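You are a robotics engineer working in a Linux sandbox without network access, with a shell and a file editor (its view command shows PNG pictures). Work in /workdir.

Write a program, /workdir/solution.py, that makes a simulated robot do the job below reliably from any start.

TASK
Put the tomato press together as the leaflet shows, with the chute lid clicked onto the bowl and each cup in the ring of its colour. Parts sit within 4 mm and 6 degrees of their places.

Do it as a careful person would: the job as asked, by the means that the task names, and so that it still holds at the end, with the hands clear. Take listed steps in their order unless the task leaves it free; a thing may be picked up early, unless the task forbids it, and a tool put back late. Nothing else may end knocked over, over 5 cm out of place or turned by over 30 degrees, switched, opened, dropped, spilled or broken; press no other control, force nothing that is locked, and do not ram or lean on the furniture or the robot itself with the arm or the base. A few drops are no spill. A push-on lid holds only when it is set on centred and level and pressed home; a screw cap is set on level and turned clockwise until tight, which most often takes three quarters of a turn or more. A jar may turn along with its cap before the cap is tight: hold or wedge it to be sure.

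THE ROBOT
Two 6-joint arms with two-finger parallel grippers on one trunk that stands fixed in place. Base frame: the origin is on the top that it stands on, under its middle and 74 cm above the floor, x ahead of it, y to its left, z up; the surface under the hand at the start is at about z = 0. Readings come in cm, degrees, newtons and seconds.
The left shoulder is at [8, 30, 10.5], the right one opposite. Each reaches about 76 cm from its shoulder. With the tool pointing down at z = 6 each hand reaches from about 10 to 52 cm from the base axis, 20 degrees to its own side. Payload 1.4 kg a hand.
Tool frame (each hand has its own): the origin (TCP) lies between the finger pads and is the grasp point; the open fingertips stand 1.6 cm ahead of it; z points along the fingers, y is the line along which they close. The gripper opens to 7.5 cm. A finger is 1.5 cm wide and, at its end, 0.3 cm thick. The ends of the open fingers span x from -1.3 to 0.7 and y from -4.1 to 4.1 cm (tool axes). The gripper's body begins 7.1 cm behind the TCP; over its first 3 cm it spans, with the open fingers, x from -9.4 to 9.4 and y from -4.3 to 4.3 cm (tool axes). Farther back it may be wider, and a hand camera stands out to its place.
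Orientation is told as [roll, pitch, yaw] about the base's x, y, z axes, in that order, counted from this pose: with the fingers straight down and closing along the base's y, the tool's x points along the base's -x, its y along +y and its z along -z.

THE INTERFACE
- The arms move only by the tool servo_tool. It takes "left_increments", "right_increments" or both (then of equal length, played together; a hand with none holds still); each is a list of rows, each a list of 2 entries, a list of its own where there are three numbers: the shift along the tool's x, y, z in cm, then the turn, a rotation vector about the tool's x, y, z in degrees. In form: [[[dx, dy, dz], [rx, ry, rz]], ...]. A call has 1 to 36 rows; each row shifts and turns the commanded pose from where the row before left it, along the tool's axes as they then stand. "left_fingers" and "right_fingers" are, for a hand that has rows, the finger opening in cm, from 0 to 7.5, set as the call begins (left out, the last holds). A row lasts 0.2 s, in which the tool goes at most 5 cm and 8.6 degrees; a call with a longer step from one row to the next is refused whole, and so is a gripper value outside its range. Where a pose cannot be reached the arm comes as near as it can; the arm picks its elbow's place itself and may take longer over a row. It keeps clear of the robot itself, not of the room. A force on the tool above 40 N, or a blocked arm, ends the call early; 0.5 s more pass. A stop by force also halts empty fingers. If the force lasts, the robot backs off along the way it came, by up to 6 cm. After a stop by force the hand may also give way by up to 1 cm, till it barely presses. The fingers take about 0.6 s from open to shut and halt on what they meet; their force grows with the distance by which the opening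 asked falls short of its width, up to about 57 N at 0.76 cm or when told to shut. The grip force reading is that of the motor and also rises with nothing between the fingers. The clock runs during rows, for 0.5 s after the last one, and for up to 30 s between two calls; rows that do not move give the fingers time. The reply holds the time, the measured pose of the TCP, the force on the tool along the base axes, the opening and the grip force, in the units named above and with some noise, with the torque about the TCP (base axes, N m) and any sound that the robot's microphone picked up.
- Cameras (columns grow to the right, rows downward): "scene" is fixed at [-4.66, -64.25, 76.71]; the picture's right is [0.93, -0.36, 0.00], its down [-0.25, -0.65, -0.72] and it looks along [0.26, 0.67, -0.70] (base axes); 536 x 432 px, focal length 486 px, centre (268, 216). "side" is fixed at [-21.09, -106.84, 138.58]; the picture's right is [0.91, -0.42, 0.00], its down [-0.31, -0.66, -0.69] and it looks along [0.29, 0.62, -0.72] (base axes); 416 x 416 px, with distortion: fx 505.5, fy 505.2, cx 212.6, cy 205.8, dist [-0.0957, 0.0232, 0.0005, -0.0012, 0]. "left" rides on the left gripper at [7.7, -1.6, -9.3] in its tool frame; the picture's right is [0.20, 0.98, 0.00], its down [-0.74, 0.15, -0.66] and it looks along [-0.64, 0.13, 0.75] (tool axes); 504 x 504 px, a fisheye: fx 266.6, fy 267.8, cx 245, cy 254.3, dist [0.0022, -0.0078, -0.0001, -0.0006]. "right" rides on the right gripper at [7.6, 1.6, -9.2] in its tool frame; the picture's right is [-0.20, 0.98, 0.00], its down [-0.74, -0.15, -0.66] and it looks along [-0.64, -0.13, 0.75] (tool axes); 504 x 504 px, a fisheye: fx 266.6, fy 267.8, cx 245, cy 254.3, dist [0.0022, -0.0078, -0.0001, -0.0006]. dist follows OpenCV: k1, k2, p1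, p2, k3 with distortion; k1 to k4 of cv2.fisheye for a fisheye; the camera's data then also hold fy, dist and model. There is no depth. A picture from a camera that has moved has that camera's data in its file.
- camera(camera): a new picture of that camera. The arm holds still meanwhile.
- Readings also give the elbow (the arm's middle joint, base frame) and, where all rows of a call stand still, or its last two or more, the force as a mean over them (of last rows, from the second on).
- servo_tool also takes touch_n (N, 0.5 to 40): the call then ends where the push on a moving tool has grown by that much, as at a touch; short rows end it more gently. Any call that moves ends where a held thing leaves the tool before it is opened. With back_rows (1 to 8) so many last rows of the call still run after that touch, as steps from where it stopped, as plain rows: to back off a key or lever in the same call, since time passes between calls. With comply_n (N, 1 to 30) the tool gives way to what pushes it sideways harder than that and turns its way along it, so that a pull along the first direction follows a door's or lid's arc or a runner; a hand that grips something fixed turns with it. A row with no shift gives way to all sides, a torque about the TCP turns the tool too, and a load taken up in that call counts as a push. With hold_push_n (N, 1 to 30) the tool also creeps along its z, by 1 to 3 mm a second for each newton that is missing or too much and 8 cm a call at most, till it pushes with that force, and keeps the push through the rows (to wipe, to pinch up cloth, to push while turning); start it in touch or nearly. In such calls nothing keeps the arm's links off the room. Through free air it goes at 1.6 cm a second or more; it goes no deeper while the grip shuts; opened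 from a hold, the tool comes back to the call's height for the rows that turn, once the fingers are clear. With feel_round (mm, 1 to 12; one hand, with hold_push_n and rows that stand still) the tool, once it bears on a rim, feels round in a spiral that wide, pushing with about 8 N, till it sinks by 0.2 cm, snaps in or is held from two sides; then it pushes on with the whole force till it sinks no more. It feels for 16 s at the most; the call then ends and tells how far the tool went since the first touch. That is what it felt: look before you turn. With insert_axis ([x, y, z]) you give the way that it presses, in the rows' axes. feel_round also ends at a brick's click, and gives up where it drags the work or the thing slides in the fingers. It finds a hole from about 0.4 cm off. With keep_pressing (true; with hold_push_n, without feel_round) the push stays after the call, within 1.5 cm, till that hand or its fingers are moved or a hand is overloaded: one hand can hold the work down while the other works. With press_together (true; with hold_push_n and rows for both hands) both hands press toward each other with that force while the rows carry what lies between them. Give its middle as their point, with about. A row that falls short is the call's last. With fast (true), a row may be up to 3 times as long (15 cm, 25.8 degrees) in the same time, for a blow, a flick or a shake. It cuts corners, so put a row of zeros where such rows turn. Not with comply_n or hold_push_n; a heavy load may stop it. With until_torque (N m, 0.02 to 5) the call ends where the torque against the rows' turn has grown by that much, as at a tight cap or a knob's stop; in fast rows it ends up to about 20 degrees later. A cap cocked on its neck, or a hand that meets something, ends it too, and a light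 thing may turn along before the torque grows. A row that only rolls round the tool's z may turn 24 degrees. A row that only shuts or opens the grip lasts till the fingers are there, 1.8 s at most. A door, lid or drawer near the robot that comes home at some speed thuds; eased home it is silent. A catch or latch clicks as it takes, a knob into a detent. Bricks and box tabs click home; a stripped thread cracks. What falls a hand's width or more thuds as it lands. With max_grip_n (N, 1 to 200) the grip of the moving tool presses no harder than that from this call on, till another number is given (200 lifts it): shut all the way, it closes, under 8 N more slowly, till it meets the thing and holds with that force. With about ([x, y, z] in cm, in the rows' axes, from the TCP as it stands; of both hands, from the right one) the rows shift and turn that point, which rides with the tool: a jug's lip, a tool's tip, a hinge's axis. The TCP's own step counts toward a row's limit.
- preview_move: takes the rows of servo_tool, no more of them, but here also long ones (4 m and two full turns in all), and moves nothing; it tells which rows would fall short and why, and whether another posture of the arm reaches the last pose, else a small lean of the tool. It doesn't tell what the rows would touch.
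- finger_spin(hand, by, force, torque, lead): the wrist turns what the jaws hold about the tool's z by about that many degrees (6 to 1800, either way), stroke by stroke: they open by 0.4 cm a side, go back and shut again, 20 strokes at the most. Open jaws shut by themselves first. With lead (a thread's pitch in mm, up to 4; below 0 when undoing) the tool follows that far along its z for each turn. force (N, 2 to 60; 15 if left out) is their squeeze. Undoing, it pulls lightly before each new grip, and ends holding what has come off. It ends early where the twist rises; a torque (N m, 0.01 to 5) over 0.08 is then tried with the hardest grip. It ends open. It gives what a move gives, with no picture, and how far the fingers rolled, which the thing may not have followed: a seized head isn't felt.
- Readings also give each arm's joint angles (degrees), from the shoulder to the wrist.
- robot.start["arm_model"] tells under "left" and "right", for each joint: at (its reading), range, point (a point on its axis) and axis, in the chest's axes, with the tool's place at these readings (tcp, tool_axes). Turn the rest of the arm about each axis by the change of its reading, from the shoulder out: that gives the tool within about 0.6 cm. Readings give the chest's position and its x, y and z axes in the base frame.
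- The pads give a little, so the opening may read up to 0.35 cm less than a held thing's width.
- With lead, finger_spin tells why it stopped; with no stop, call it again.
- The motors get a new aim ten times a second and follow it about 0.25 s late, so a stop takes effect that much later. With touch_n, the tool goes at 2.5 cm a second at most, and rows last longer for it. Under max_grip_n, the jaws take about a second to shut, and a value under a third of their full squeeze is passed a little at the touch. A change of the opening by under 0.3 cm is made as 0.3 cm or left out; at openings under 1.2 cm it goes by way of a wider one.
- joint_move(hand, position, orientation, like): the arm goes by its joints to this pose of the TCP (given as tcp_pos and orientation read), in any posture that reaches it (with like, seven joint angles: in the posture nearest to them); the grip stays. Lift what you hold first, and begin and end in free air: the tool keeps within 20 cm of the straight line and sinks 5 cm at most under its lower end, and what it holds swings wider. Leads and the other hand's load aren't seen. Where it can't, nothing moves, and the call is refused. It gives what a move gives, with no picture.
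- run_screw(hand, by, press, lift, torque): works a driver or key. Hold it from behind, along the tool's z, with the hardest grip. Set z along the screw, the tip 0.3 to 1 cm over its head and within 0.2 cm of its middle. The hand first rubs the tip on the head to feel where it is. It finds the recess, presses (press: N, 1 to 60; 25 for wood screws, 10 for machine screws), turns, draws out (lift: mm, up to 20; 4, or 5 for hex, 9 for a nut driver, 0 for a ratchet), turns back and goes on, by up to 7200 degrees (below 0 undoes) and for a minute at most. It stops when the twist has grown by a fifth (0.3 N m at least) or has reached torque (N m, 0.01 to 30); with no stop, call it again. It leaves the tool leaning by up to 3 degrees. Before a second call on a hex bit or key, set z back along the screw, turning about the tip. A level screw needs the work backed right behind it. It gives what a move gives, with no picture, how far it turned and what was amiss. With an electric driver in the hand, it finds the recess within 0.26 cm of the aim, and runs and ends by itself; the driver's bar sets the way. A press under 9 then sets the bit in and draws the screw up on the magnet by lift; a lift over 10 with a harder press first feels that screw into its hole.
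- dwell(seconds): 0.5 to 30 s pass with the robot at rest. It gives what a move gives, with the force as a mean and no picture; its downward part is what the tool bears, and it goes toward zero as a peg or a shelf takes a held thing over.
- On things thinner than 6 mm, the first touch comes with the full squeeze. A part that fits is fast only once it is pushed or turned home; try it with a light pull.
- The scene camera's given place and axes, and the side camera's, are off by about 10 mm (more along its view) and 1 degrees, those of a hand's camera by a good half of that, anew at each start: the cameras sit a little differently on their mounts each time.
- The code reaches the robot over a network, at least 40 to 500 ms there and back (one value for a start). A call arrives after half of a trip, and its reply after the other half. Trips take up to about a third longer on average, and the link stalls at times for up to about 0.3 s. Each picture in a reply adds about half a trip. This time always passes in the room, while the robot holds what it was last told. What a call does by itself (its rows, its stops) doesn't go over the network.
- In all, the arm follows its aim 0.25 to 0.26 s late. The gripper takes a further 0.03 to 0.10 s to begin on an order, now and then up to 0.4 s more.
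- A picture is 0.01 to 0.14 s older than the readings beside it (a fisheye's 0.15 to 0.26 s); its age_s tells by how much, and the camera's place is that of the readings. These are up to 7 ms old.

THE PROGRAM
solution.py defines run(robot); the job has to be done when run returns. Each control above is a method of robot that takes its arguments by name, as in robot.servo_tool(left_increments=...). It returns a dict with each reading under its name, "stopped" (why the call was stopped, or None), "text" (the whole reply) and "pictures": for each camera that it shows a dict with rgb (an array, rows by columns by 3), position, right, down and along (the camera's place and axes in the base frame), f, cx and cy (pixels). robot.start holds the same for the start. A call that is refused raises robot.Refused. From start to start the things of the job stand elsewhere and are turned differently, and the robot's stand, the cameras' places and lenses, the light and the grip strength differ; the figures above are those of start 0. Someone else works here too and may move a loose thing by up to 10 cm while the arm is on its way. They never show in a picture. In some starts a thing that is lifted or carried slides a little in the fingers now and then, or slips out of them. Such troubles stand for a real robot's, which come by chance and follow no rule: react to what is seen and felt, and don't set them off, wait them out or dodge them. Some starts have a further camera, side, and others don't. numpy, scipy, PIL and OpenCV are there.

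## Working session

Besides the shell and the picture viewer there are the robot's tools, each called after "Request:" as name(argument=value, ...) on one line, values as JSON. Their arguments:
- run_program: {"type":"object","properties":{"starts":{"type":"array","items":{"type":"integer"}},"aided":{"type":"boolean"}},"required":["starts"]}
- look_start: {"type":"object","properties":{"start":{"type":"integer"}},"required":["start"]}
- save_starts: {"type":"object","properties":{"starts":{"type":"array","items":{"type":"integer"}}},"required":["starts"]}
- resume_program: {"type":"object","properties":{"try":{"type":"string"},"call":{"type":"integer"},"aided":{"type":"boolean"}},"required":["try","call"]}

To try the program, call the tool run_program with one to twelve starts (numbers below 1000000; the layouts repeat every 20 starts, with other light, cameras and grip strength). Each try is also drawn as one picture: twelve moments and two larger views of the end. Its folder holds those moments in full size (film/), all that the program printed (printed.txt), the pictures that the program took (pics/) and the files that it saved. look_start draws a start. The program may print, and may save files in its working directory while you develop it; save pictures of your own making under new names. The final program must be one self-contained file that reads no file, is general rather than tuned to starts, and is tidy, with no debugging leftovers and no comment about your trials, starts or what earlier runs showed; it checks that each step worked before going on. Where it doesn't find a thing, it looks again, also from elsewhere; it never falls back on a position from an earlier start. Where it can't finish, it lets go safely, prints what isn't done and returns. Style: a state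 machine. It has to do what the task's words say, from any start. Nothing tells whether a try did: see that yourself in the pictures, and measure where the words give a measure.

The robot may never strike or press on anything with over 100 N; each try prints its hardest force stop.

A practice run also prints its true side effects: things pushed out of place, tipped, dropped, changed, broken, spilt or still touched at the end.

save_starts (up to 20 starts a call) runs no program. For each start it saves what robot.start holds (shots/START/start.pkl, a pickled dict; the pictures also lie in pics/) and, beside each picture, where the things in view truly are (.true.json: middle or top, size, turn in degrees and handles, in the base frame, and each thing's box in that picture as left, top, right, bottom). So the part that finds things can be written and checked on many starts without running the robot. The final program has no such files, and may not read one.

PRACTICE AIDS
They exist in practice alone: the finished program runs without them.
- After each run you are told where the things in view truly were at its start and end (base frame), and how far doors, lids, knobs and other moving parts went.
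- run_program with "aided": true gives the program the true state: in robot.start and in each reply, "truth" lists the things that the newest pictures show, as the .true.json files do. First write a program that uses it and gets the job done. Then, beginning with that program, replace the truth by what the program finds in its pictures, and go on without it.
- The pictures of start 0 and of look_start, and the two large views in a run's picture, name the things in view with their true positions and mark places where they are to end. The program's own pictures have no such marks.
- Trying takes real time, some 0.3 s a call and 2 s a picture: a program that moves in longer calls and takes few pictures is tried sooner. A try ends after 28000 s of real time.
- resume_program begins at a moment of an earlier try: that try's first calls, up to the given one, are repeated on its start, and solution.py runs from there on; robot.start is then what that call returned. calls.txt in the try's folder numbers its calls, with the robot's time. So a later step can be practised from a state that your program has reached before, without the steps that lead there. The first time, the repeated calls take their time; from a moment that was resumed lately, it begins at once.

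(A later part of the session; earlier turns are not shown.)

View /workdir/out/a.png

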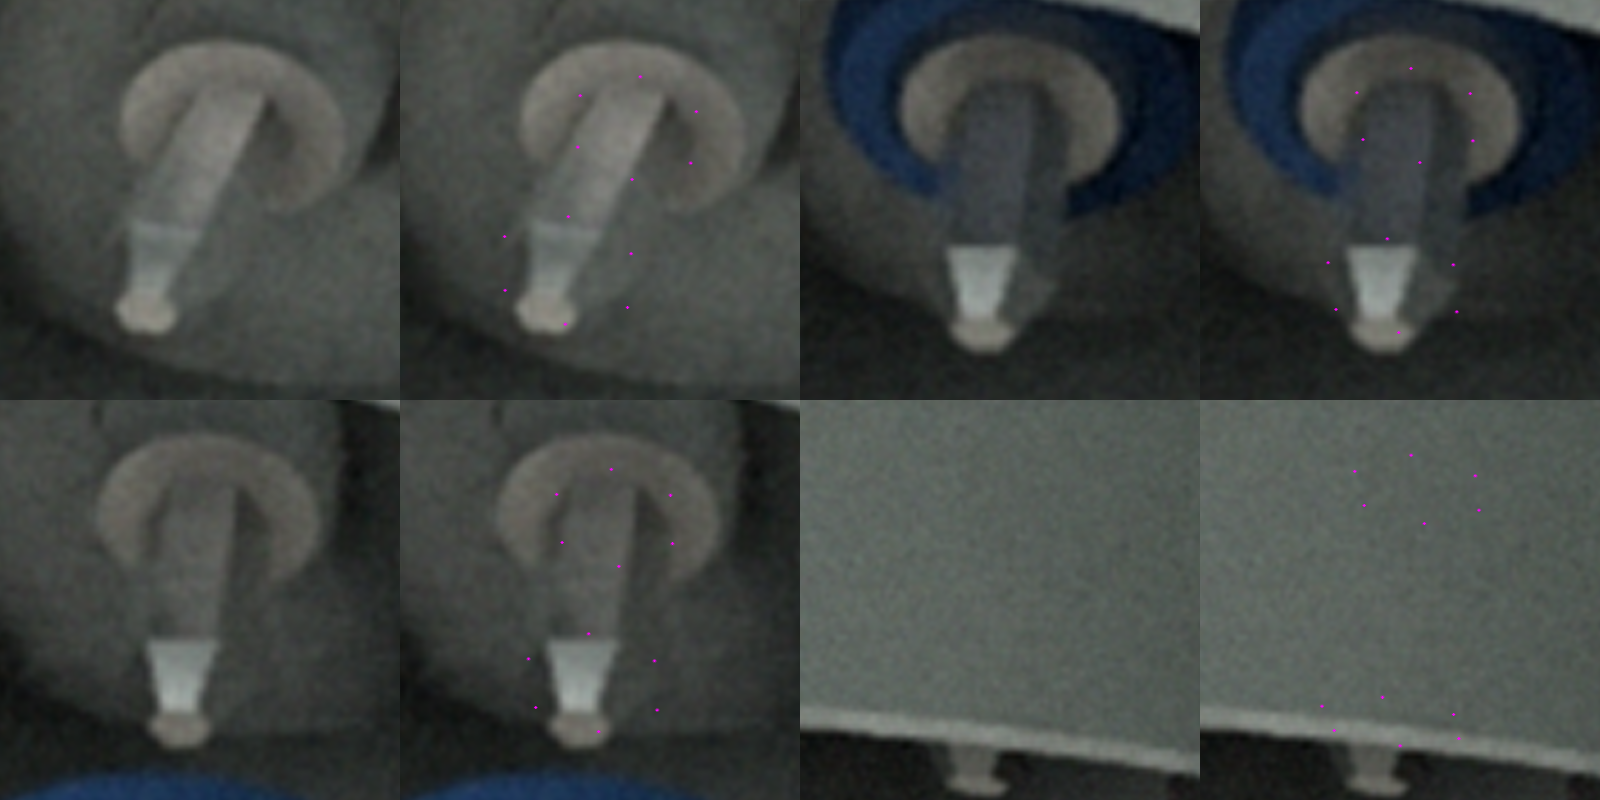

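```bash
cd /workdir && wc -l src/*.py dev/*.py && cat src/a_geom.py src/b_shapes.py src/d_parts.py
```

```text
    98 src/a_geom.py
   242 src/b_shapes.py
   208 src/c_vision.py
    88 src/d_parts.py
    97 src/e_kin.py
   146 src/f_belief.py
   217 src/g_scene.py
   136 src/h_arm.py
   172 src/i_plan.py
   174 src/j_job.py
    57 dev/bundle.py
    31 dev/cam.py
    55 dev/fing.py
    94 dev/harness.py
    59 dev/kin.py
    21 dev/kin0.py
    18 dev/lib.py
    13 dev/lk.py
    12 dev/mont.py
     9 dev/off.py
    53 dev/pm.py
    15 dev/prof.py
    97 dev/rob.py
     8 dev/sv.py
    11 dev/t1.py
    30 dev/t10.py
    12 dev/t11.py
    22 dev/t12.py
    29 dev/t13.py
     8 dev/t2.py
     6 dev/t3.py
     9 dev/t4.py
    30 dev/t5.py
     4 dev/t6.py
    33 dev/t7.py
     6 dev/t8.py
     8 dev/t9.py
    13 dev/tr.py
    36 dev/x1.py
    21 dev/x2.py
    41 dev/x3.py
  2439 total
import dataclasses
import functools
import itertools
import math

import cv2
import numpy as np
from scipy.spatial import ConvexHull
from scipy.spatial.distance import cdist
from scipy.spatial.transform import Rotation

# ---------------------------------------------------------------- geometry (cm, degrees)

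UP = np.array([0.0, 0.0, 1.0])
TOOL_DOWN = np.diag([-1.0, 1.0, -1.0])


def unit(v):
    v = np.asarray(v, float)
    return v / (np.linalg.norm(v, axis=-1, keepdims=True) + 1e-12)


def rot(v):
    """Rotation matrix of a rotation vector."""
    return cv2.Rodrigues(np.radians(np.asarray(v, float)))[0]


def rotvec(R):
    return np.degrees(Rotation.from_matrix(R[:3, :3]).as_rotvec())


def rot_x(a):
    return rot([a, 0, 0])


def rot_y(a):
    return rot([0, a, 0])


def rot_z(a):
    return rot([0, 0, a])


def pose(R=None, p=(0, 0, 0)):
    M = np.eye(4)
    if R is not None:
        M[:3, :3] = R
    M[:3, 3] = p
    return M


def shift(x, y, z):
    return pose(None, (x, y, z))


def inv(M):
    return pose(M[:3, :3].T, -M[:3, :3].T @ M[:3, 3])


def apply(M, points):
    return np.asarray(points, float) @ M[:3, :3].T + M[:3, 3]


def wrap(a):
    return (a + 180.0) % 360.0 - 180.0


def heading(v):
    return math.degrees(math.atan2(v[1], v[0]))


def angle_between(a, b):
    return math.degrees(math.acos(np.clip(unit(a) @ unit(b), -1, 1)))


def turn_onto(a, b):
    """The least rotation that takes direction a to direction b."""
    return rot(unit(np.cross(a, b)) * angle_between(a, b))


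def tilt_of(M):
    return angle_between(M[:3, 2], UP)


def nudge(M, d):
    """M moved in its own axes by a shift d[:3] and a turn d[3:]."""
    return M @ pose(rot(d[3:]), d[:3])


def gap(A, B):
    """The nudge that takes A to B."""
    D = inv(A) @ B
    return np.r_[D[:3, 3], rotvec(D)]


def blend(A, B, s):
    turn = rotvec(A[:3, :3].T @ B[:3, :3])
    return pose(A[:3, :3] @ rot(turn * s), (1 - s) * A[:3, 3] + s * B[:3, 3])
# ---------------------------------------------------------------- solids and their visible edges

EDGE_STEP = 0.35
CREASE = math.cos(math.radians(35))


class Lathe:
    """A solid of revolution; its (r, z) profile runs anticlockwise and is closed."""

    def __init__(self, profile, frame=None, soft=(), hard=(), drawn=True):
        self.frame = np.eye(4) if frame is None else frame
        self.drawn = drawn
        self.a = np.array(profile, float)
        self.b = np.roll(self.a, -1, 0)
        along = unit(self.b - self.a)
        self.normal = np.c_[along[:, 1], -along[:, 0]]
        before = np.roll(self.normal, 1, 0)
        sharp = (before * self.normal).sum(1) < CREASE
        sharp[list(soft)], sharp[list(hard)] = False, True
        convex = before[:, 0] * self.normal[:, 1] - before[:, 1] * self.normal[:, 0] > 0
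        counts = [int(2 * np.pi * r / EDGE_STEP) + 8 if r > 0 else 0 for r in self.a[:, 0]]
        k = np.repeat(np.arange(len(counts)), counts)
        t = np.concatenate([np.arange(n) * 2 * np.pi / max(n, 1) for n in counts])
        self.rim_points, self.rim_tangents = self.revolve(self.a[k], t), self.revolve([[1, 0]], t + np.pi / 2)
        self.rim_faces = self.revolve(before[k], t), self.revolve(self.normal[k], t)
        self.rim_sharp, self.rim_convex = sharp[k], convex[k]
        lengths = np.linalg.norm(self.b - self.a, axis=1)
        counts = [int(d / EDGE_STEP) + 1 if n[0] > 0.05 else 0 for d, n in zip(lengths, self.normal)]
        k = np.repeat(np.arange(len(counts)), counts)
        s = np.concatenate([(np.arange(n) + 0.5) / max(n, 1) for n in counts])[:, None]
        self.side = (1 - s) * self.a[k] + s * self.b[k]
        self.side_normal, self.side_along = self.normal[k], along[k]
        low, high = self.a[:, 1].min(), self.a[:, 1].max()
        self.middle = np.array([0, 0, (low + high) / 2])
        self.reach = math.hypot(self.a[:, 0].max(), (high - low) / 2)

    @staticmethod
    def revolve(rz, t):
        rz = np.asarray(rz, float)
        return np.c_[rz[:, 0] * np.cos(t), rz[:, 0] * np.sin(t), rz[:, 1] * np.ones_like(t)]

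    def edges(self, eye):
        """Points, tangents, outward normals, which are edges, and which of those are outlines."""
        to_eye = eye - self.rim_points
        f0, f1 = ((n * to_eye).sum(1) > 0 for n in self.rim_faces)
        outline = (f0 != f1) & self.rim_convex
        out = [(self.rim_points, self.rim_tangents, unit(self.rim_faces[0] + self.rim_faces[1]),
                outline | (f0 & f1 & self.rim_sharp), outline)]
        n, p = self.side_normal, self.side
        c = (p[:, 0] - n[:, 1] * (eye[2] - p[:, 1]) / n[:, 0]) / (math.hypot(eye[0], eye[1]) + 1e-9)
        for sign in (-1, 1):
            t = math.atan2(eye[1], eye[0]) + sign * np.arccos(np.clip(c, -1, 1))
            there = np.abs(c) < 1
            out.append((self.revolve(p, t), self.revolve(self.side_along, t), self.revolve(n, t), there, there))
        return [np.concatenate(x) for x in zip(*out)]

    def hit(self, eye, d):
        """Least t at which the rays eye + t d meet the solid."""
        keep = (self.a[:, 0] > 0) | (self.b[:, 0] > 0)
        a, b, n = self.a[keep], self.b[keep], self.normal[keep]
        nr2 = n[:, 0] ** 2
        g0, g1 = (n * a).sum(1) - n[:, 1] * eye[2], -n[:, 1] * d[:, 2:]
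        dd, de, ee = (d[:, :2] ** 2).sum(1)[:, None], (d[:, :2] @ eye[:2])[:, None], eye[:2] @ eye[:2]
        A, B, C = nr2 * dd - g1 * g1, nr2 * de - g0 * g1, nr2 * ee - g0 * g0
        disc = np.where(nr2 < 1e-9, 0, B * B - A * C)
        root, span = np.sqrt(np.maximum(disc, 0)), b - a
        best = np.full(len(d), np.inf)
        for sign in (-1, 1):
            t = (-B + sign * root) / (A + 1e-14)
            r = np.sqrt(np.maximum(ee + t * (2 * de + t * dd), 0)) - a[:, 0]
            z = eye[2] + t * d[:, 2:] - a[:, 1]
            s = (r * span[:, 0] + z * span[:, 1]) / (span ** 2).sum(1)
            on = (disc >= 0) & (t > 0) & (s >= 0) & (s <= 1) & (np.abs(r * n[:, 0] + z * n[:, 1]) < 1e-3)
            best = np.minimum(best, np.where(on, t, np.inf).min(1))
        return best

    def distance(self, points):
        """How far the points lie outside the solid."""
        r, z = np.hypot(points[:, :1], points[:, 1:2]) - self.a[:, 0], points[:, 2:] - self.a[:, 1]
        dr, dz = (self.b - self.a).T
        s = np.clip((r * dr + z * dz) / (dr * dr + dz * dz), 0, 1)
        off = np.hypot(r - s * dr, z - s * dz)[:, self.a[:, 0] + self.b[:, 0] > 0].min(1)
        crossings = (((z > 0) != (z > dz)) & (r < dr * z / (dz + 1e-12))).sum(1)
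        return np.where(crossings % 2, -off, off)

    def skin(self, step):
        """Points on the surface, about step apart, and their normals."""
        points, normals = [], []
        for a, b, n in zip(self.a, self.b, self.normal):
            m = int(np.linalg.norm(b - a) / step) + 1
            for s in (np.arange(m) + 0.5) / m:
                p = (1 - s) * a + s * b
                if p[0] > 0:
                    t = np.linspace(0, 2 * np.pi, int(2 * np.pi * p[0] / step) + 3, endpoint=False)
                    points.append(self.revolve([p], t))
                    normals.append(self.revolve([n], t))
        return np.concatenate(points), np.concatenate(normals)


class Hull:
    """The convex solid round some corners."""

    def __init__(self, corners, drawn=True):
        self.frame, self.drawn = np.eye(4), drawn
        v = np.array(corners, float)
        hull = ConvexHull(v)
        eq = hull.equations
        self.facets, self.facet_normals = v[hull.simplices], eq[:, :3]
        self.planes = np.unique(eq.round(6), axis=0)
        lines = {}
        for f, (tri, near) in enumerate(zip(hull.simplices, hull.neighbors)):
            for k, g in enumerate(near):
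                if eq[f, :3] @ eq[g, :3] < 0.99999:
                    lines[tuple(sorted(np.delete(tri, k)))] = (f, g)
        rows = []
        for (i, j), (f, g) in sorted(lines.items()):
            m = int(np.linalg.norm(v[j] - v[i]) / EDGE_STEP) + 1
            rows += [np.r_[v[i] + (v[j] - v[i]) * (k + 0.5) / m, unit(v[j] - v[i]), eq[f, :3], eq[g, :3]]
                     for k in range(m)]
        self.points, self.tangents, self.n0, self.n1 = np.split(np.array(rows), 4, axis=1)
        self.middle = (v.min(0) + v.max(0)) / 2
        self.reach = np.linalg.norm(v - self.middle, axis=1).max()

    def keep_edges(self, which):
        self.points, self.tangents, self.n0, self.n1 = (v[which] for v in (self.points, self.tangents, self.n0, self.n1))

    def edges(self, eye):
        f0, f1 = ((n * (eye - self.points)).sum(1) > 0 for n in (self.n0, self.n1))
        sharp = (self.n0 * self.n1).sum(1) < CREASE
        return self.points, self.tangents, unit(self.n0 + self.n1), (f0 != f1) | (f0 & f1 & sharp), f0 != f1

    def hit(self, eye, d):
        rate = d @ self.planes[:, :3].T + 1e-12
        t = -(self.planes[:, :3] @ eye + self.planes[:, 3]) / rate
        enter, leave = np.where(rate < 0, t, -np.inf).max(1), np.where(rate > 0, t, np.inf).min(1)
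        return np.where((enter < leave) & (enter > 0), enter, np.inf)

    def distance(self, points):
        return (points @ self.planes[:, :3].T + self.planes[:, 3]).max(1)

    def skin(self, step):
        sides = self.facets[:, 1:] - self.facets[:, :1]
        areas = np.linalg.norm(np.cross(sides[:, 0], sides[:, 1]), axis=1) / 2
        rng, count = np.random.default_rng(0), int(areas.sum() / step ** 2) + 4
        k = rng.choice(len(areas), count, p=areas / areas.sum())
        return np.einsum("ni,nij->nj", rng.dirichlet(np.ones(3), count), self.facets[k]), self.facet_normals[k]


class Rib:
    """A round bar along a line of closely set points."""

    def __init__(self, line, radius):
        self.frame, self.drawn = np.eye(4), True
        self.line, self.radius, self.along = line, radius, unit(np.gradient(line, axis=0))
        self.middle = line.mean(0)
        self.reach = np.linalg.norm(line - self.middle, axis=1).max() + radius

    def edges(self, eye):
        side = unit(np.cross(self.along, eye - self.line))
        normals, there = np.r_[side, -side], np.ones(2 * len(side), bool)
        return np.tile(self.line, (2, 1)) + self.radius * normals, np.tile(self.along, (2, 1)), normals, there, there

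    def hit(self, eye, d):
        dd, dc = (d * d).sum(1)[:, None], d @ (self.line - eye).T
        disc = dc * dc - dd * (((self.line - eye) ** 2).sum(1) - self.radius ** 2)
        return np.where(disc > 0, (dc - np.sqrt(np.abs(disc))) / dd, np.inf).min(1)

    def distance(self, points):
        return np.linalg.norm(points[:, None] - self.line[::2], axis=2).min(1) - self.radius

    def skin(self, step):
        line = self.line[::max(1, int(step / EDGE_STEP))]
        normals = unit(line * [1, 1, 0])
        return line + self.radius * normals, normals


def helix(profile, first, last, count=56):
    """Points that wind up an (r, z) profile from one angle to another."""
    radii, heights = np.transpose(profile)
    z, t = np.linspace(heights[0], heights[-1], count), np.radians(np.linspace(first, last, count))
    r = np.interp(z, heights, radii)
    return np.c_[r * np.cos(t), r * np.sin(t), z]


def disc(radius, frame):
    """A circle drawn on a level face."""
    return Lathe([(0, 0), (radius, 0), (radius, 0.01), (0, 0.01)], frame, soft=(1,))


def box(x, y, z, frame=None, drawn=True):
    corners = [(a, b, c) for a in x for b in y for c in z]
    return Hull(corners if frame is None else apply(frame, corners), drawn)


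def prism(corners, z):
    return Hull([(x, y, h) for x, y in corners for h in z])


def rounded(x, y, radius, steps):
    """The corners of a rectangle of these half sizes whose own corners are rounded."""
    return [(sx * (x - radius) + radius * math.cos(a), sy * (y - radius) + radius * math.sin(a))
            for k, (sx, sy) in enumerate([(1, 1), (-1, 1), (-1, -1), (1, -1)])
            for a in np.radians(np.linspace(90 * k, 90 * k + 90, steps + 1))]


def distance_to(solids, M, points, far):
    """How far the points lie outside the solids that stand at pose M, up to far."""
    best = np.full(len(points), far, float)
    for solid in solids:
        local = apply(inv(M @ solid.frame), points)
        near = ((local - solid.middle) ** 2).sum(1) < (solid.reach + far) ** 2
        if near.any():
            best[near] = np.minimum(best[near], solid.distance(local[near]))
    return best


def skin_of(solids, step):
    skins = [(solid.frame, *solid.skin(step)) for solid in solids]
    return (np.concatenate([apply(F, p) for F, p, _ in skins]),
            np.concatenate([n @ F[:3, :3].T for F, _, n in skins]))


def first_hit(solids, M, eye, d):
    """Least t at which rays eye + t d meet the solids that stand at pose M."""
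    best = np.full(len(d), np.inf)
    for solid in solids:
        F = inv(M @ solid.frame)
        e, v = apply(F, eye), d @ F[:3, :3].T
        near = np.linalg.norm(np.cross(solid.middle - e, v), axis=1) < solid.reach * np.linalg.norm(v, axis=1)
        if near.any():
            best[near] = np.minimum(best[near], solid.hit(e, v[near]))
    return best


def all_edges(solids, eye):
    out = []
    for solid in solids:
        if solid.drawn:
            F = solid.frame
            p, t, n, there, outline = solid.edges(apply(inv(F), eye))
            out.append((apply(F, p), t @ F[:3, :3].T, n @ F[:3, :3].T, there, outline))
    return [np.concatenate(x) for x in zip(*out)]
# ---------------------------------------------------------------- the things of the job
# Each has its origin in the middle of its foot. The base has its own on the shaft's axis, y toward the posts.

RING = np.array([5.77, -9.43, 1.26])


def base_shape():
    housing = [(0, 1.26), (6.49, 1.26), (5.92, 8.86), (5.55, 9.9), (1.38, 9.9), (1.38, 11.5), (1.18, 11.72),
               (0.63, 11.72), (0.63, 14.34), (0.27, 15.0), (0, 15.0)]
    solids = [Lathe(housing, soft=(2, 5, 6)),
              prism([(x, y - 3.0) for x, y in rounded(10.55, 11.05, 3.14, 4)], (0.45, 1.26))]
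    for s in (-1, 1):
        solids += [disc(r, pose(None, RING * [s, 1, 1])) for r in (3.9, 3.49, 3.23)]
        solids.append(box((0.74 * s, 1.69 * s), (5.93, 7.59), (9.92, 11.68)))
    return solids + [box((-1.7, 1.7), (5.5, 7.6), (1.26, 9.9), drawn=False)]


def cup_shape():
    return [Lathe([(0, 0), (2.88, 0), (3.03, 0.15), (3.36, 7.0), (3.16, 7.0), (2.86, 0.33), (0, 0.33)], soft=(1, 2))]


def bowl_shape():
    wall = [(1.46, 0), (5.27, 0), (5.5, 0.23), (5.5, 6.2), (5.15, 6.2), (5.15, 0.5), (1.46, 0.5)]
    spouts = [Lathe([(0, 0), (0.66, 0), (0.66, 3.73), (0, 3.73)],
                    pose(rot_z(a)) @ pose(rot_y(100.3), (5.4, 0, 1.75)), soft=(1,)) for a in (-122, -58)]
    return [Lathe(wall, soft=(1, 2)), *spouts, box((-0.55, 0.55), (5.45, 7.2), (0.2, 1.5))]


def seal_shape():
    return [Lathe([(1.45, 0), (2.22, 0), (2.2, 0.8), (1.99, 1.15), (1.45, 1.15)], soft=(2,))]


def cage_shape():
    rings = [Lathe([(4.58, 5.56), (4.97, 5.56), (4.97, 6.38), (4.58, 6.38)]),
             Lathe([(3.97, 0), (5.07, 0), (5.07, 0.47), (3.97, 0.47)])]
    return rings + [box((4.56, 4.89), (-0.38, 0.38), (0.47, 5.56), pose(rot_z(a))) for a in range(0, 360, 60)]


def sieve_shape():
    return [Lathe([(2.47, 0), (3.08, 0), (3.08, 0.42), (3.41, 0.42), (4.38, 6.65), (4.43, 6.65), (4.43, 7.6),
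                   (4.01, 7.6), (4.01, 6.65), (3.08, 0.43), (2.47, 0.43)], soft=(4, 5))]


def auger_shape():
    core = [(0, 0), (2.42, 0), (2.41, 3.0), (1.71, 4.62), (0.76, 4.99), (0.76, 7.3), (0.66, 7.4), (0, 7.4)]
    flights = [Rib(helix([(2.62, 0.6), (2.61, 3.0), (2.02, 4.18)], a - 418, a), 0.27) for a in (107, 287)]
    return [Lathe(core, soft=(2, 5)), *flights]


def lid_shape():
    return [Lathe([(5.53, 0), (5.8, 0), (5.78, 3.03), (5.46, 3.45), (2.43, 3.45), (2.43, 8.5), (2.03, 8.5),
                   (2.03, 3.1), (5.53, 2.8)], hard=(2, 3))]


def funnel_shape():
    return [Lathe([(2.55, 0), (2.85, 0), (2.85, 1.33), (5.38, 3.6), (4.98, 3.6), (2.81, 1.58), (2.12, 1.58),
                   (2.12, 1.28), (2.55, 1.28)])]


def pusher_shape():
    return [Lathe([(0, 0), (1.62, 0), (1.92, 0.3), (1.92, 4.59), (2.53, 4.59), (2.53, 4.99), (1.28, 4.99),
                   (1.28, 7.66), (1.04, 7.9), (0, 7.9)], soft=(1, 2, 7, 8))]


def tray_shape():
    outer, inner = rounded(15.5, 15.0, 1.6, 1), rounded(15.05, 14.55, 1.3, 1)
    rim = [prism([outer[k - 1], outer[k], inner[k], inner[k - 1]], (0.2, 1.2)) for k in range(len(outer))]
    return rim + [box((-14.6, 14.6), (-14.1, 14.1), (0, 0.3), drawn=False)]


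def leaflet_shape():
    return [Hull([(x, y, z) for x in (-21, 21) for y, z in ((-9.65, 0), (3.8, 26.5), (4.0, 26.4), (-9.3, 0))])]


@functools.lru_cache(64)
def finger_shape(width):
    """The gripper in tool axes at this opening; only the fingers' long edges and tips are drawn."""
    solids = [box((-9, 0.1), (-4.6, 4.6), (-20, -6.3), drawn=False)]
    for s in (-1, 1):
        tip, kink, knee = ([(x, s * (width / 2 + y), z) for x in xs for y in ys] for xs, ys, z in FINGER)
        for piece in (Hull(tip + kink), Hull(kink + knee)):
            piece.keep_edges((np.abs(piece.tangents[:, 2]) > 0.1) | (piece.points[:, 2] > 1))
            solids.append(piece)
        solids.append(box((-6, 0.7), (s * (width / 2 + 0.2), s * (width / 2 + 2.3)), (-7.5, -4.86), drawn=False))
    return solids


FINGER = (((0.48, -0.74), (0, 0.25), 1.6), ((0.65, -3.12), (0.07, 0.64), -1.25), ((0.7, -6.0), (0.23, 2.09), -4.85))
```

```bash
cd /workdir && cat src/c_vision.py src/e_kin.py
```

```text
# ---------------------------------------------------------------- pictures and model fitting

BINS = 8
BLURS = (4.0, 2.0, 1.0)
EDGE_FLOOR = 0.012
PIXEL_NOISE = 1.0
GRIPPER_PATCH = np.s_[430:480, 200:290]


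class View:
    """A picture of a hand's camera with its fisheye lens, its tints and its edge maps."""

    def __init__(self, picture):
        self.lens = picture
        self.rgb = np.ascontiguousarray(picture["rgb"])
        self.size = np.array(self.rgb.shape[1::-1])
        self.usable = np.zeros(self.rgb.shape[:2], np.uint8)
        self.usable[3:-3, 3:-3] = 1
        y, x = np.indices(self.usable.shape)
        self.usable[np.hypot(x - picture["cx"], y - picture["cy"]) > 274] = 0
        self.smooth = cv2.GaussianBlur(self.rgb.astype(np.float32), (0, 0), 0.8)
        logs = np.log(self.smooth + 25)
        r, g, b = cv2.split(logs)
        features = cv2.merge([(r + g + b) / 3, (r - g) * 0.9, ((r + g) / 2 - b) * 0.9])
        self.gx = cv2.Scharr(features, cv2.CV_32F, 1, 0) / 32
        self.gy = cv2.Scharr(features, cv2.CV_32F, 0, 1) / 32
        self.maps = None
        r, g, b = cv2.split(np.log(self.smooth + 8))
        self.tints = cv2.merge([(r + g + b) / 3, r - g, (r + g) / 2 - b])
        self.tints[..., 1:] -= np.median(self.tints[GRIPPER_PATCH], (0, 1))[1:]

    def likeness(self, colour):
        """For each pixel, how well (0 to 1) it goes with a colour: the mean and the spread of three tints."""
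        off = (((self.tints - np.float32(colour[0])) / np.float32(colour[1])) ** 2).sum(2)
        return self.usable / (1 + (off / 5) ** 2)

    def project(self, points):
        """Pixels of points given in the camera's axes."""
        lens = self.lens
        x, y, z = np.moveaxis(points, -1, 0)
        r = np.sqrt(x * x + y * y) + 1e-9
        t = np.arctan2(r, z)
        k, t2 = [float(v) for v in lens["dist"]], np.minimum(t * t, 2.0)
        s = t * (1 + t2 * (k[0] + t2 * (k[1] + t2 * (k[2] + t2 * k[3])))) / r
        return np.stack([lens["cx"] + lens["f"] * x * s, lens["cy"] + lens["fy"] * y * s], -1) - 0.5

    def index(self, pixels):
        p = np.clip(np.rint(pixels), 0, self.size - 1).astype(int)
        return p[..., 1], p[..., 0]

    def edge_maps(self):
        """For each blur and each direction, how much of an edge lies across it at each pixel."""
        if self.maps is None:
            xx, xy, yy = (self.gx ** 2).sum(2), (self.gx * self.gy).sum(2), (self.gy ** 2).sum(2)
            self.maps = np.zeros((len(BLURS), BINS) + xx.shape, np.float32)
            for k in range(BINS):
                c, s = math.cos(np.pi * k / BINS), math.sin(np.pi * k / BINS)
                across = np.maximum(c * c * xx + 2 * c * s * xy + s * s * yy, 0)
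                e = np.maximum(across - 3 * (xx + yy - across), 0)
                e = e / (e + (1.5 * EDGE_FLOOR) ** 2) * self.usable
                wide = cv2.GaussianBlur(e, (0, 0), 7)
                for level, blur in enumerate(BLURS):
                    self.maps[level, k] = cv2.GaussianBlur(e, (0, 0), blur) - 0.6 * wide
        return self.maps

    def edges_across(self, pixels, normals, width):
        """Offsets and strengths (0 to 1) of the edges that lie across each normal."""
        k = np.arange(-width - 1, width + 1.1, 0.5)
        side = normals[:, ::-1] * [-1, 1]
        gx = gy = 0
        for t in (-1.5, 0, 1.5):
            at = ((pixels + t * side)[:, None] + k[:, None] * normals[:, None]).astype(np.float32)
            gx, gy = (s + cv2.remap(g, at, None, cv2.INTER_CUBIC) / 3 for s, g in ((gx, self.gx), (gy, self.gy)))
        nx, ny = normals[:, 0, None, None], normals[:, 1, None, None]
        across, along = ((gx * nx + gy * ny) ** 2).sum(2), ((gy * nx - gx * ny) ** 2).sum(2)
        e = np.sqrt(across)
        left, mid, right = e[:, :-2], e[:, 1:-1], e[:, 2:]
        peak = (mid > left) & (mid >= right)
        offsets = k[1:-1] + np.where(peak, 0.25 * (left - right) / np.minimum(left - 2 * mid + right, -1e-9), 0)
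        power = np.maximum(across - 3 * along, 0)[:, 1:-1]
        strength = peak * power / (power + EDGE_FLOOR ** 2)
        top = np.argsort(-strength, axis=1)[:, :4]
        return np.take_along_axis(offsets, top, 1), np.take_along_axis(strength, top, 1)

    def agreement(self, pixels, normals, sigma):
        """How much of an edge (0 to 1) lies within about sigma of each pixel."""
        offsets, strength = self.edges_across(pixels, normals, 2 * sigma + 1)
        return (strength * np.exp(-0.5 * (offsets / sigma) ** 2)).max(1)


class Outline:
    """The edges that a view should show of some solids; all poses are in the camera's axes."""

    def __init__(self, view, solids, M, blockers=(), most=600):
        eye = inv(M)[:3, 3]
        p, t, n, there, outline = all_edges(solids, eye)
        self.ids = np.flatnonzero(there)
        self.whole = len(self.ids)
        seen = apply(M, p[self.ids])
        self.ids = self.ids[(view.usable[view.index(view.project(seen))] > 0) & (seen[:, 2] > 1)]
        self.ids = self.ids[::len(self.ids) // (3 * most) + 1]
        lifted = apply(M, p[self.ids] + 0.04 * n[self.ids])
        free = first_hit(solids, M, np.zeros(3), lifted) > 1
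        for others, at in blockers:
            free[free] = first_hit(others, at, np.zeros(3), lifted[free]) > 0.985
        self.ids = self.ids[free]
        if len(self.ids) > most:
            self.ids = self.ids[np.linspace(0, len(self.ids) - 1, most).astype(int)]
        self.points, self.tangents, self.outline = p[self.ids], t[self.ids], outline[self.ids]
        seen = apply(M, self.points)
        self.pixels = view.project(seen)
        along = view.project(seen + 0.01 * self.tangents @ M[:3, :3].T) - self.pixels
        self.normals = unit(along)[:, ::-1] * [-1, 1]
        self.weight = np.clip(np.linalg.norm(along, axis=1) * 100 * EDGE_STEP / 5, 0.1, 1)
        self.weight *= np.where(self.outline, 1.0, 0.6)
        self.jacobian = np.stack([view.project(apply(nudge(M, d), self.points)) - self.pixels
                                  for d in np.eye(6) * 0.01], -1) * 100


class Fit:
    """A pose in the camera's axes, what the edges tell of it, and how well they agree with it."""

    def __init__(self, M, info=None, score=0.0, count=0.0, merit=-1e9):
        self.pose, self.score, self.count, self.merit = M, score, count, merit
        self.info = np.zeros((6, 6)) if info is None else info
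        self.pull = np.zeros(6)


def bin_of(normals):
    return np.rint(np.arctan2(normals[..., 1], normals[..., 0]) / np.pi * BINS).astype(int) % BINS


def match(offsets, strength, expected, sigma):
    """Soft choice among edge candidates: the offset taken and the belief in it."""
    w = strength * np.exp(-0.5 * ((offsets - expected[:, None]) / sigma) ** 2)
    total = w.sum(1) + 1e-9
    return (w * offsets).sum(1) / total, total / (total + 0.15)


def refine(view, solids, prior, spread, start, blockers=(), widths=(2.5, 1.5, 1.0)):
    """Draws the edges of the solids onto those of the picture, from pose start.

    The prior pose holds within the covariance spread (of a nudge)."""
    M, stiffness, fit = start, np.linalg.inv(spread), Fit(start)
    for sigma in widths:
        o = Outline(view, solids, M, blockers)
        if len(o.ids) < 12:
            return Fit(M)
        offsets, strength = view.edges_across(o.pixels, o.normals, 2 * sigma + 1)
        J = np.einsum("ni,nij->nj", o.normals, o.jacobian)
        off, x = gap(prior, M), np.zeros(6)
        for s in sigma * np.array([1, 1, 0.85, 0.7, 0.7]):
            target, belief = match(offsets, strength, J @ x, s)
            w = belief * o.weight / PIXEL_NOISE ** 2
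            info = J.T @ (J * w[:, None])
            x = np.linalg.solve(info + stiffness, J.T @ (w * target) - stiffness @ off)
        M = nudge(M, x)
        agree = (strength * np.exp(-0.5 * ((offsets - (J @ x)[:, None]) / 1.0) ** 2)).max(1)
        count = o.weight.sum()
        score = agree @ o.weight / count
        fit = Fit(M, info, score, count, (score - 0.25) * count * 0.4 - 0.5 * (off + x) @ stiffness @ (off + x))
        fit.pull = J.T @ (w * (target - J @ x))
    return fit


def locate(view, solids, prior, spread, blockers=(), tries=3, swarm=1500):
    """Searches the poses round the prior for those whose edges fit the picture, and refines the best."""
    o = Outline(view, solids, prior, blockers, most=260)
    if len(o.ids) < 12:
        return Fit(prior)
    rng, root, maps = np.random.default_rng(0), np.linalg.cholesky(spread), view.edge_maps()
    J = (o.jacobian @ root).astype(np.float32)
    bins = bin_of(o.normals)
    across = np.einsum("ni,nij->nj", o.normals, J)
    sense = across.T @ across / len(across)
    x = np.r_[np.zeros((1, 6)), rng.normal(size=(2 * swarm, 6)) * 1.2]
    for level, pixels in ((0, 3.0), (0, 2.0), (1, 1.2), (1, 0.8), (2, 0.5), (2, 0.0)):
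        row, column = view.index(o.pixels + (x.astype(np.float32) @ J.reshape(-1, 6).T).reshape(len(x), -1, 2))
        value = maps[level][bins, row, column] @ o.weight * BLURS[level] ** 0.5 * 0.5 - 0.5 * (x * x).sum(1)
        order, kept = np.argsort(-value)[:400], []
        while len(order) and len(kept) < (16 if pixels else tries):
            kept.append(x[order[0]])
            d = x[order] - kept[-1]
            order = order[((d @ sense) * d).sum(1) > max(pixels, 1.5) ** 2]
        x = np.array(kept)
        if pixels:
            step = np.linalg.cholesky(np.linalg.inv(sense * 4 / pixels ** 2 + np.eye(6) * 4))
            x = np.r_[x, x[rng.integers(len(x), size=swarm // 2)] + rng.normal(size=(swarm // 2, 6)) @ step.T]
    fits = [refine(view, solids, prior, spread, nudge(prior, root @ v), blockers) for v in x]
    return max(fits, key=lambda f: f.merit)


def carry(spread, A, B):
    """The covariance of a nudge of B, where B rides with A and spread is that of a nudge of A."""
    J = carried(A, B)
    return J @ spread @ J.T


def carried(A, B):
    """How a nudge of A shows as a nudge of B."""
    D = inv(A) @ B
    J = np.kron(np.eye(2), D[:3, :3].T)
    J[:3, 3:] = D[:3, :3].T @ np.cross(np.eye(3), D[:3, 3]).T * np.pi / 180
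    return J


def sigmas(*values):
    return np.diag(np.square(values)).astype(float)
# ---------------------------------------------------------------- arm kinematics, for arrays of postures

SIDES = {"left": 1, "right": -1}
LOW = np.array([-110.0, -33, 26, -86, 12, -116])
HIGH = np.array([125.0, 100, 142, 87, 168, 116])
JOINT_AXES = (2, 1, 1, 1, 0, 2)
JOINT_ZEROS = np.array([0, 0, 90, 90, 90, 0])
UPPER_ARM, FOREARM, WRIST = 26.4, (24.5, 0, 6), 7.4
WRIST_TO_TOOL = pose(TOOL_DOWN, (-4.4, 0, -16.63))


def spin(axis, degrees):
    """Poses that turn about the x, y or z axis by these angles."""
    a = np.radians(degrees)
    M = np.broadcast_to(np.eye(4), np.shape(a) + (4, 4)).copy()
    i, j = (axis + 1) % 3, (axis + 2) % 3
    M[..., i, i] = M[..., j, j] = np.cos(a)
    M[..., j, i], M[..., i, j] = np.sin(a), -np.sin(a)
    return M


def joint_signs(side):
    return np.array([-side, 1, 1, 1, side, side])


def link_frames(side, q):
    """The frame after each of the six joints, and last that of the tool."""
    links = ((6, 30 * side, 10.5), (2, 0, 0), (0, 0, UPPER_ARM), FOREARM, (0, 0, -WRIST), (0, 0, 0))
    angles, M, frames = (np.asarray(q, float) - JOINT_ZEROS) * joint_signs(side), np.eye(4), []
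    for k, link in enumerate(links):
        M = M @ shift(*link) @ spin(JOINT_AXES[k], angles[..., k])
        frames.append(M)
    return frames + [M @ WRIST_TO_TOOL]


def forward(side, q):
    return link_frames(side, q)[-1]


def inverse(side, M):
    """Joint angles for these tool poses; the elbow is stretched out where they lie too far."""
    M = M @ inv(WRIST_TO_TOOL)
    x, y, z = np.moveaxis(M[..., :3, 3] - [6, 30 * side, 10.5], -1, 0)
    swing = np.arctan2(y, x)
    R = spin(2, -np.degrees(swing)) @ M
    pitch, roll = np.arctan2(R[..., 0, 2], R[..., 2, 2]), np.arctan2(R[..., 1, 0], R[..., 1, 1])
    lean = np.arcsin(np.clip(-R[..., 1, 2], -1, 1))
    r, z = np.hypot(x, y) - 2 + WRIST * np.sin(pitch), z + WRIST * np.cos(pitch)
    length, crook = math.hypot(FOREARM[0], FOREARM[2]), math.atan2(FOREARM[2], FOREARM[0])
    bend = np.arccos(np.clip((r * r + z * z - UPPER_ARM ** 2 - length ** 2) / (2 * UPPER_ARM * length), -1, 1))
    shoulder = np.arctan2(r, z) - np.arctan2(length * np.sin(bend), UPPER_ARM + length * np.cos(bend))
    elbow = bend + crook - np.pi / 2
    angles = np.stack([swing, shoulder, elbow, pitch - shoulder - elbow, lean, roll], -1)
    return np.degrees(angles) * joint_signs(side) + JOINT_ZEROS


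def leeway(q):
    """Degrees to the nearest joint limit."""
    return np.minimum(q - LOW, HIGH - q).min(-1)


def jacobian(side, q):
    """The tool's nudge for a degree of each joint."""
    *frames, tool = link_frames(side, q)
    return np.array([carried(F, tool)[:, 3 + k] for F, k in zip(frames, JOINT_AXES)]).T * joint_signs(side)


def weight_pull(side, q):
    """How the hand's weight pulls on each joint."""
    *frames, tool = link_frames(side, q)
    weight_at = (tool @ [-4.4, 0, -11, 1])[..., :3]
    return np.stack([(np.cross(weight_at - F[..., :3, 3], -UP) * F[..., :3, k]).sum(-1)
                     for F, k in zip(frames, JOINT_AXES)], -1) * joint_signs(side)


def gripper_balls(side, width):
    """Balls (x, y, z, radius) in tool axes that stand for the fingers, the gripper's body and its camera."""
    levels = np.array([[(x, width / 2 + y, z) for x in (xs[0], np.mean(xs), xs[1]) for y in ys] for xs, ys, z in FINGER])
    finger = np.concatenate([np.linspace(levels[0], levels[1], 4)[:-1], np.linspace(levels[1], levels[2], 4),
                             [levels[2] + [0, 0.2, -1.5]]]).reshape(-1, 3)
    fingers = np.c_[np.r_[finger, finger * [1, -1, 1]], np.zeros(2 * len(finger))]
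    body = [(x, y, -8.2, 1.7) for x in (-7.7, -4.4, -1.2) for y in (-3, 0, 3)]
    motor = [(-4.4, 0, z, 3.5) for z in (-11.5, -15)]
    camera = [(7.7, -1.6 * side, -9.6, 2.3), (5, -side, -11, 1.6), (2, -side / 2, -12, 1.6)]
    return np.r_[fingers, body, motor, camera]


LINK_BALLS = {1: [(0, 0, z, 4.2) for z in (0, 7, 14, 21, 26.4)],
              2: [(x, 0, 6, 4.2) for x in (5, 11.5, 18, 24.5)],
              4: [(0, 0, 0, 4.4), (0, 0, 4, 4.4)]}


def placed(M, balls):
    """The balls for each of the poses M."""
    balls = np.asarray(balls, float)
    centres = balls[:, :3] @ M[..., :3, :3].swapaxes(-1, -2) + M[..., None, :3, 3]
    return np.concatenate([centres, np.broadcast_to(balls[:, 3:], centres.shape[:-1] + (1,))], -1)
```

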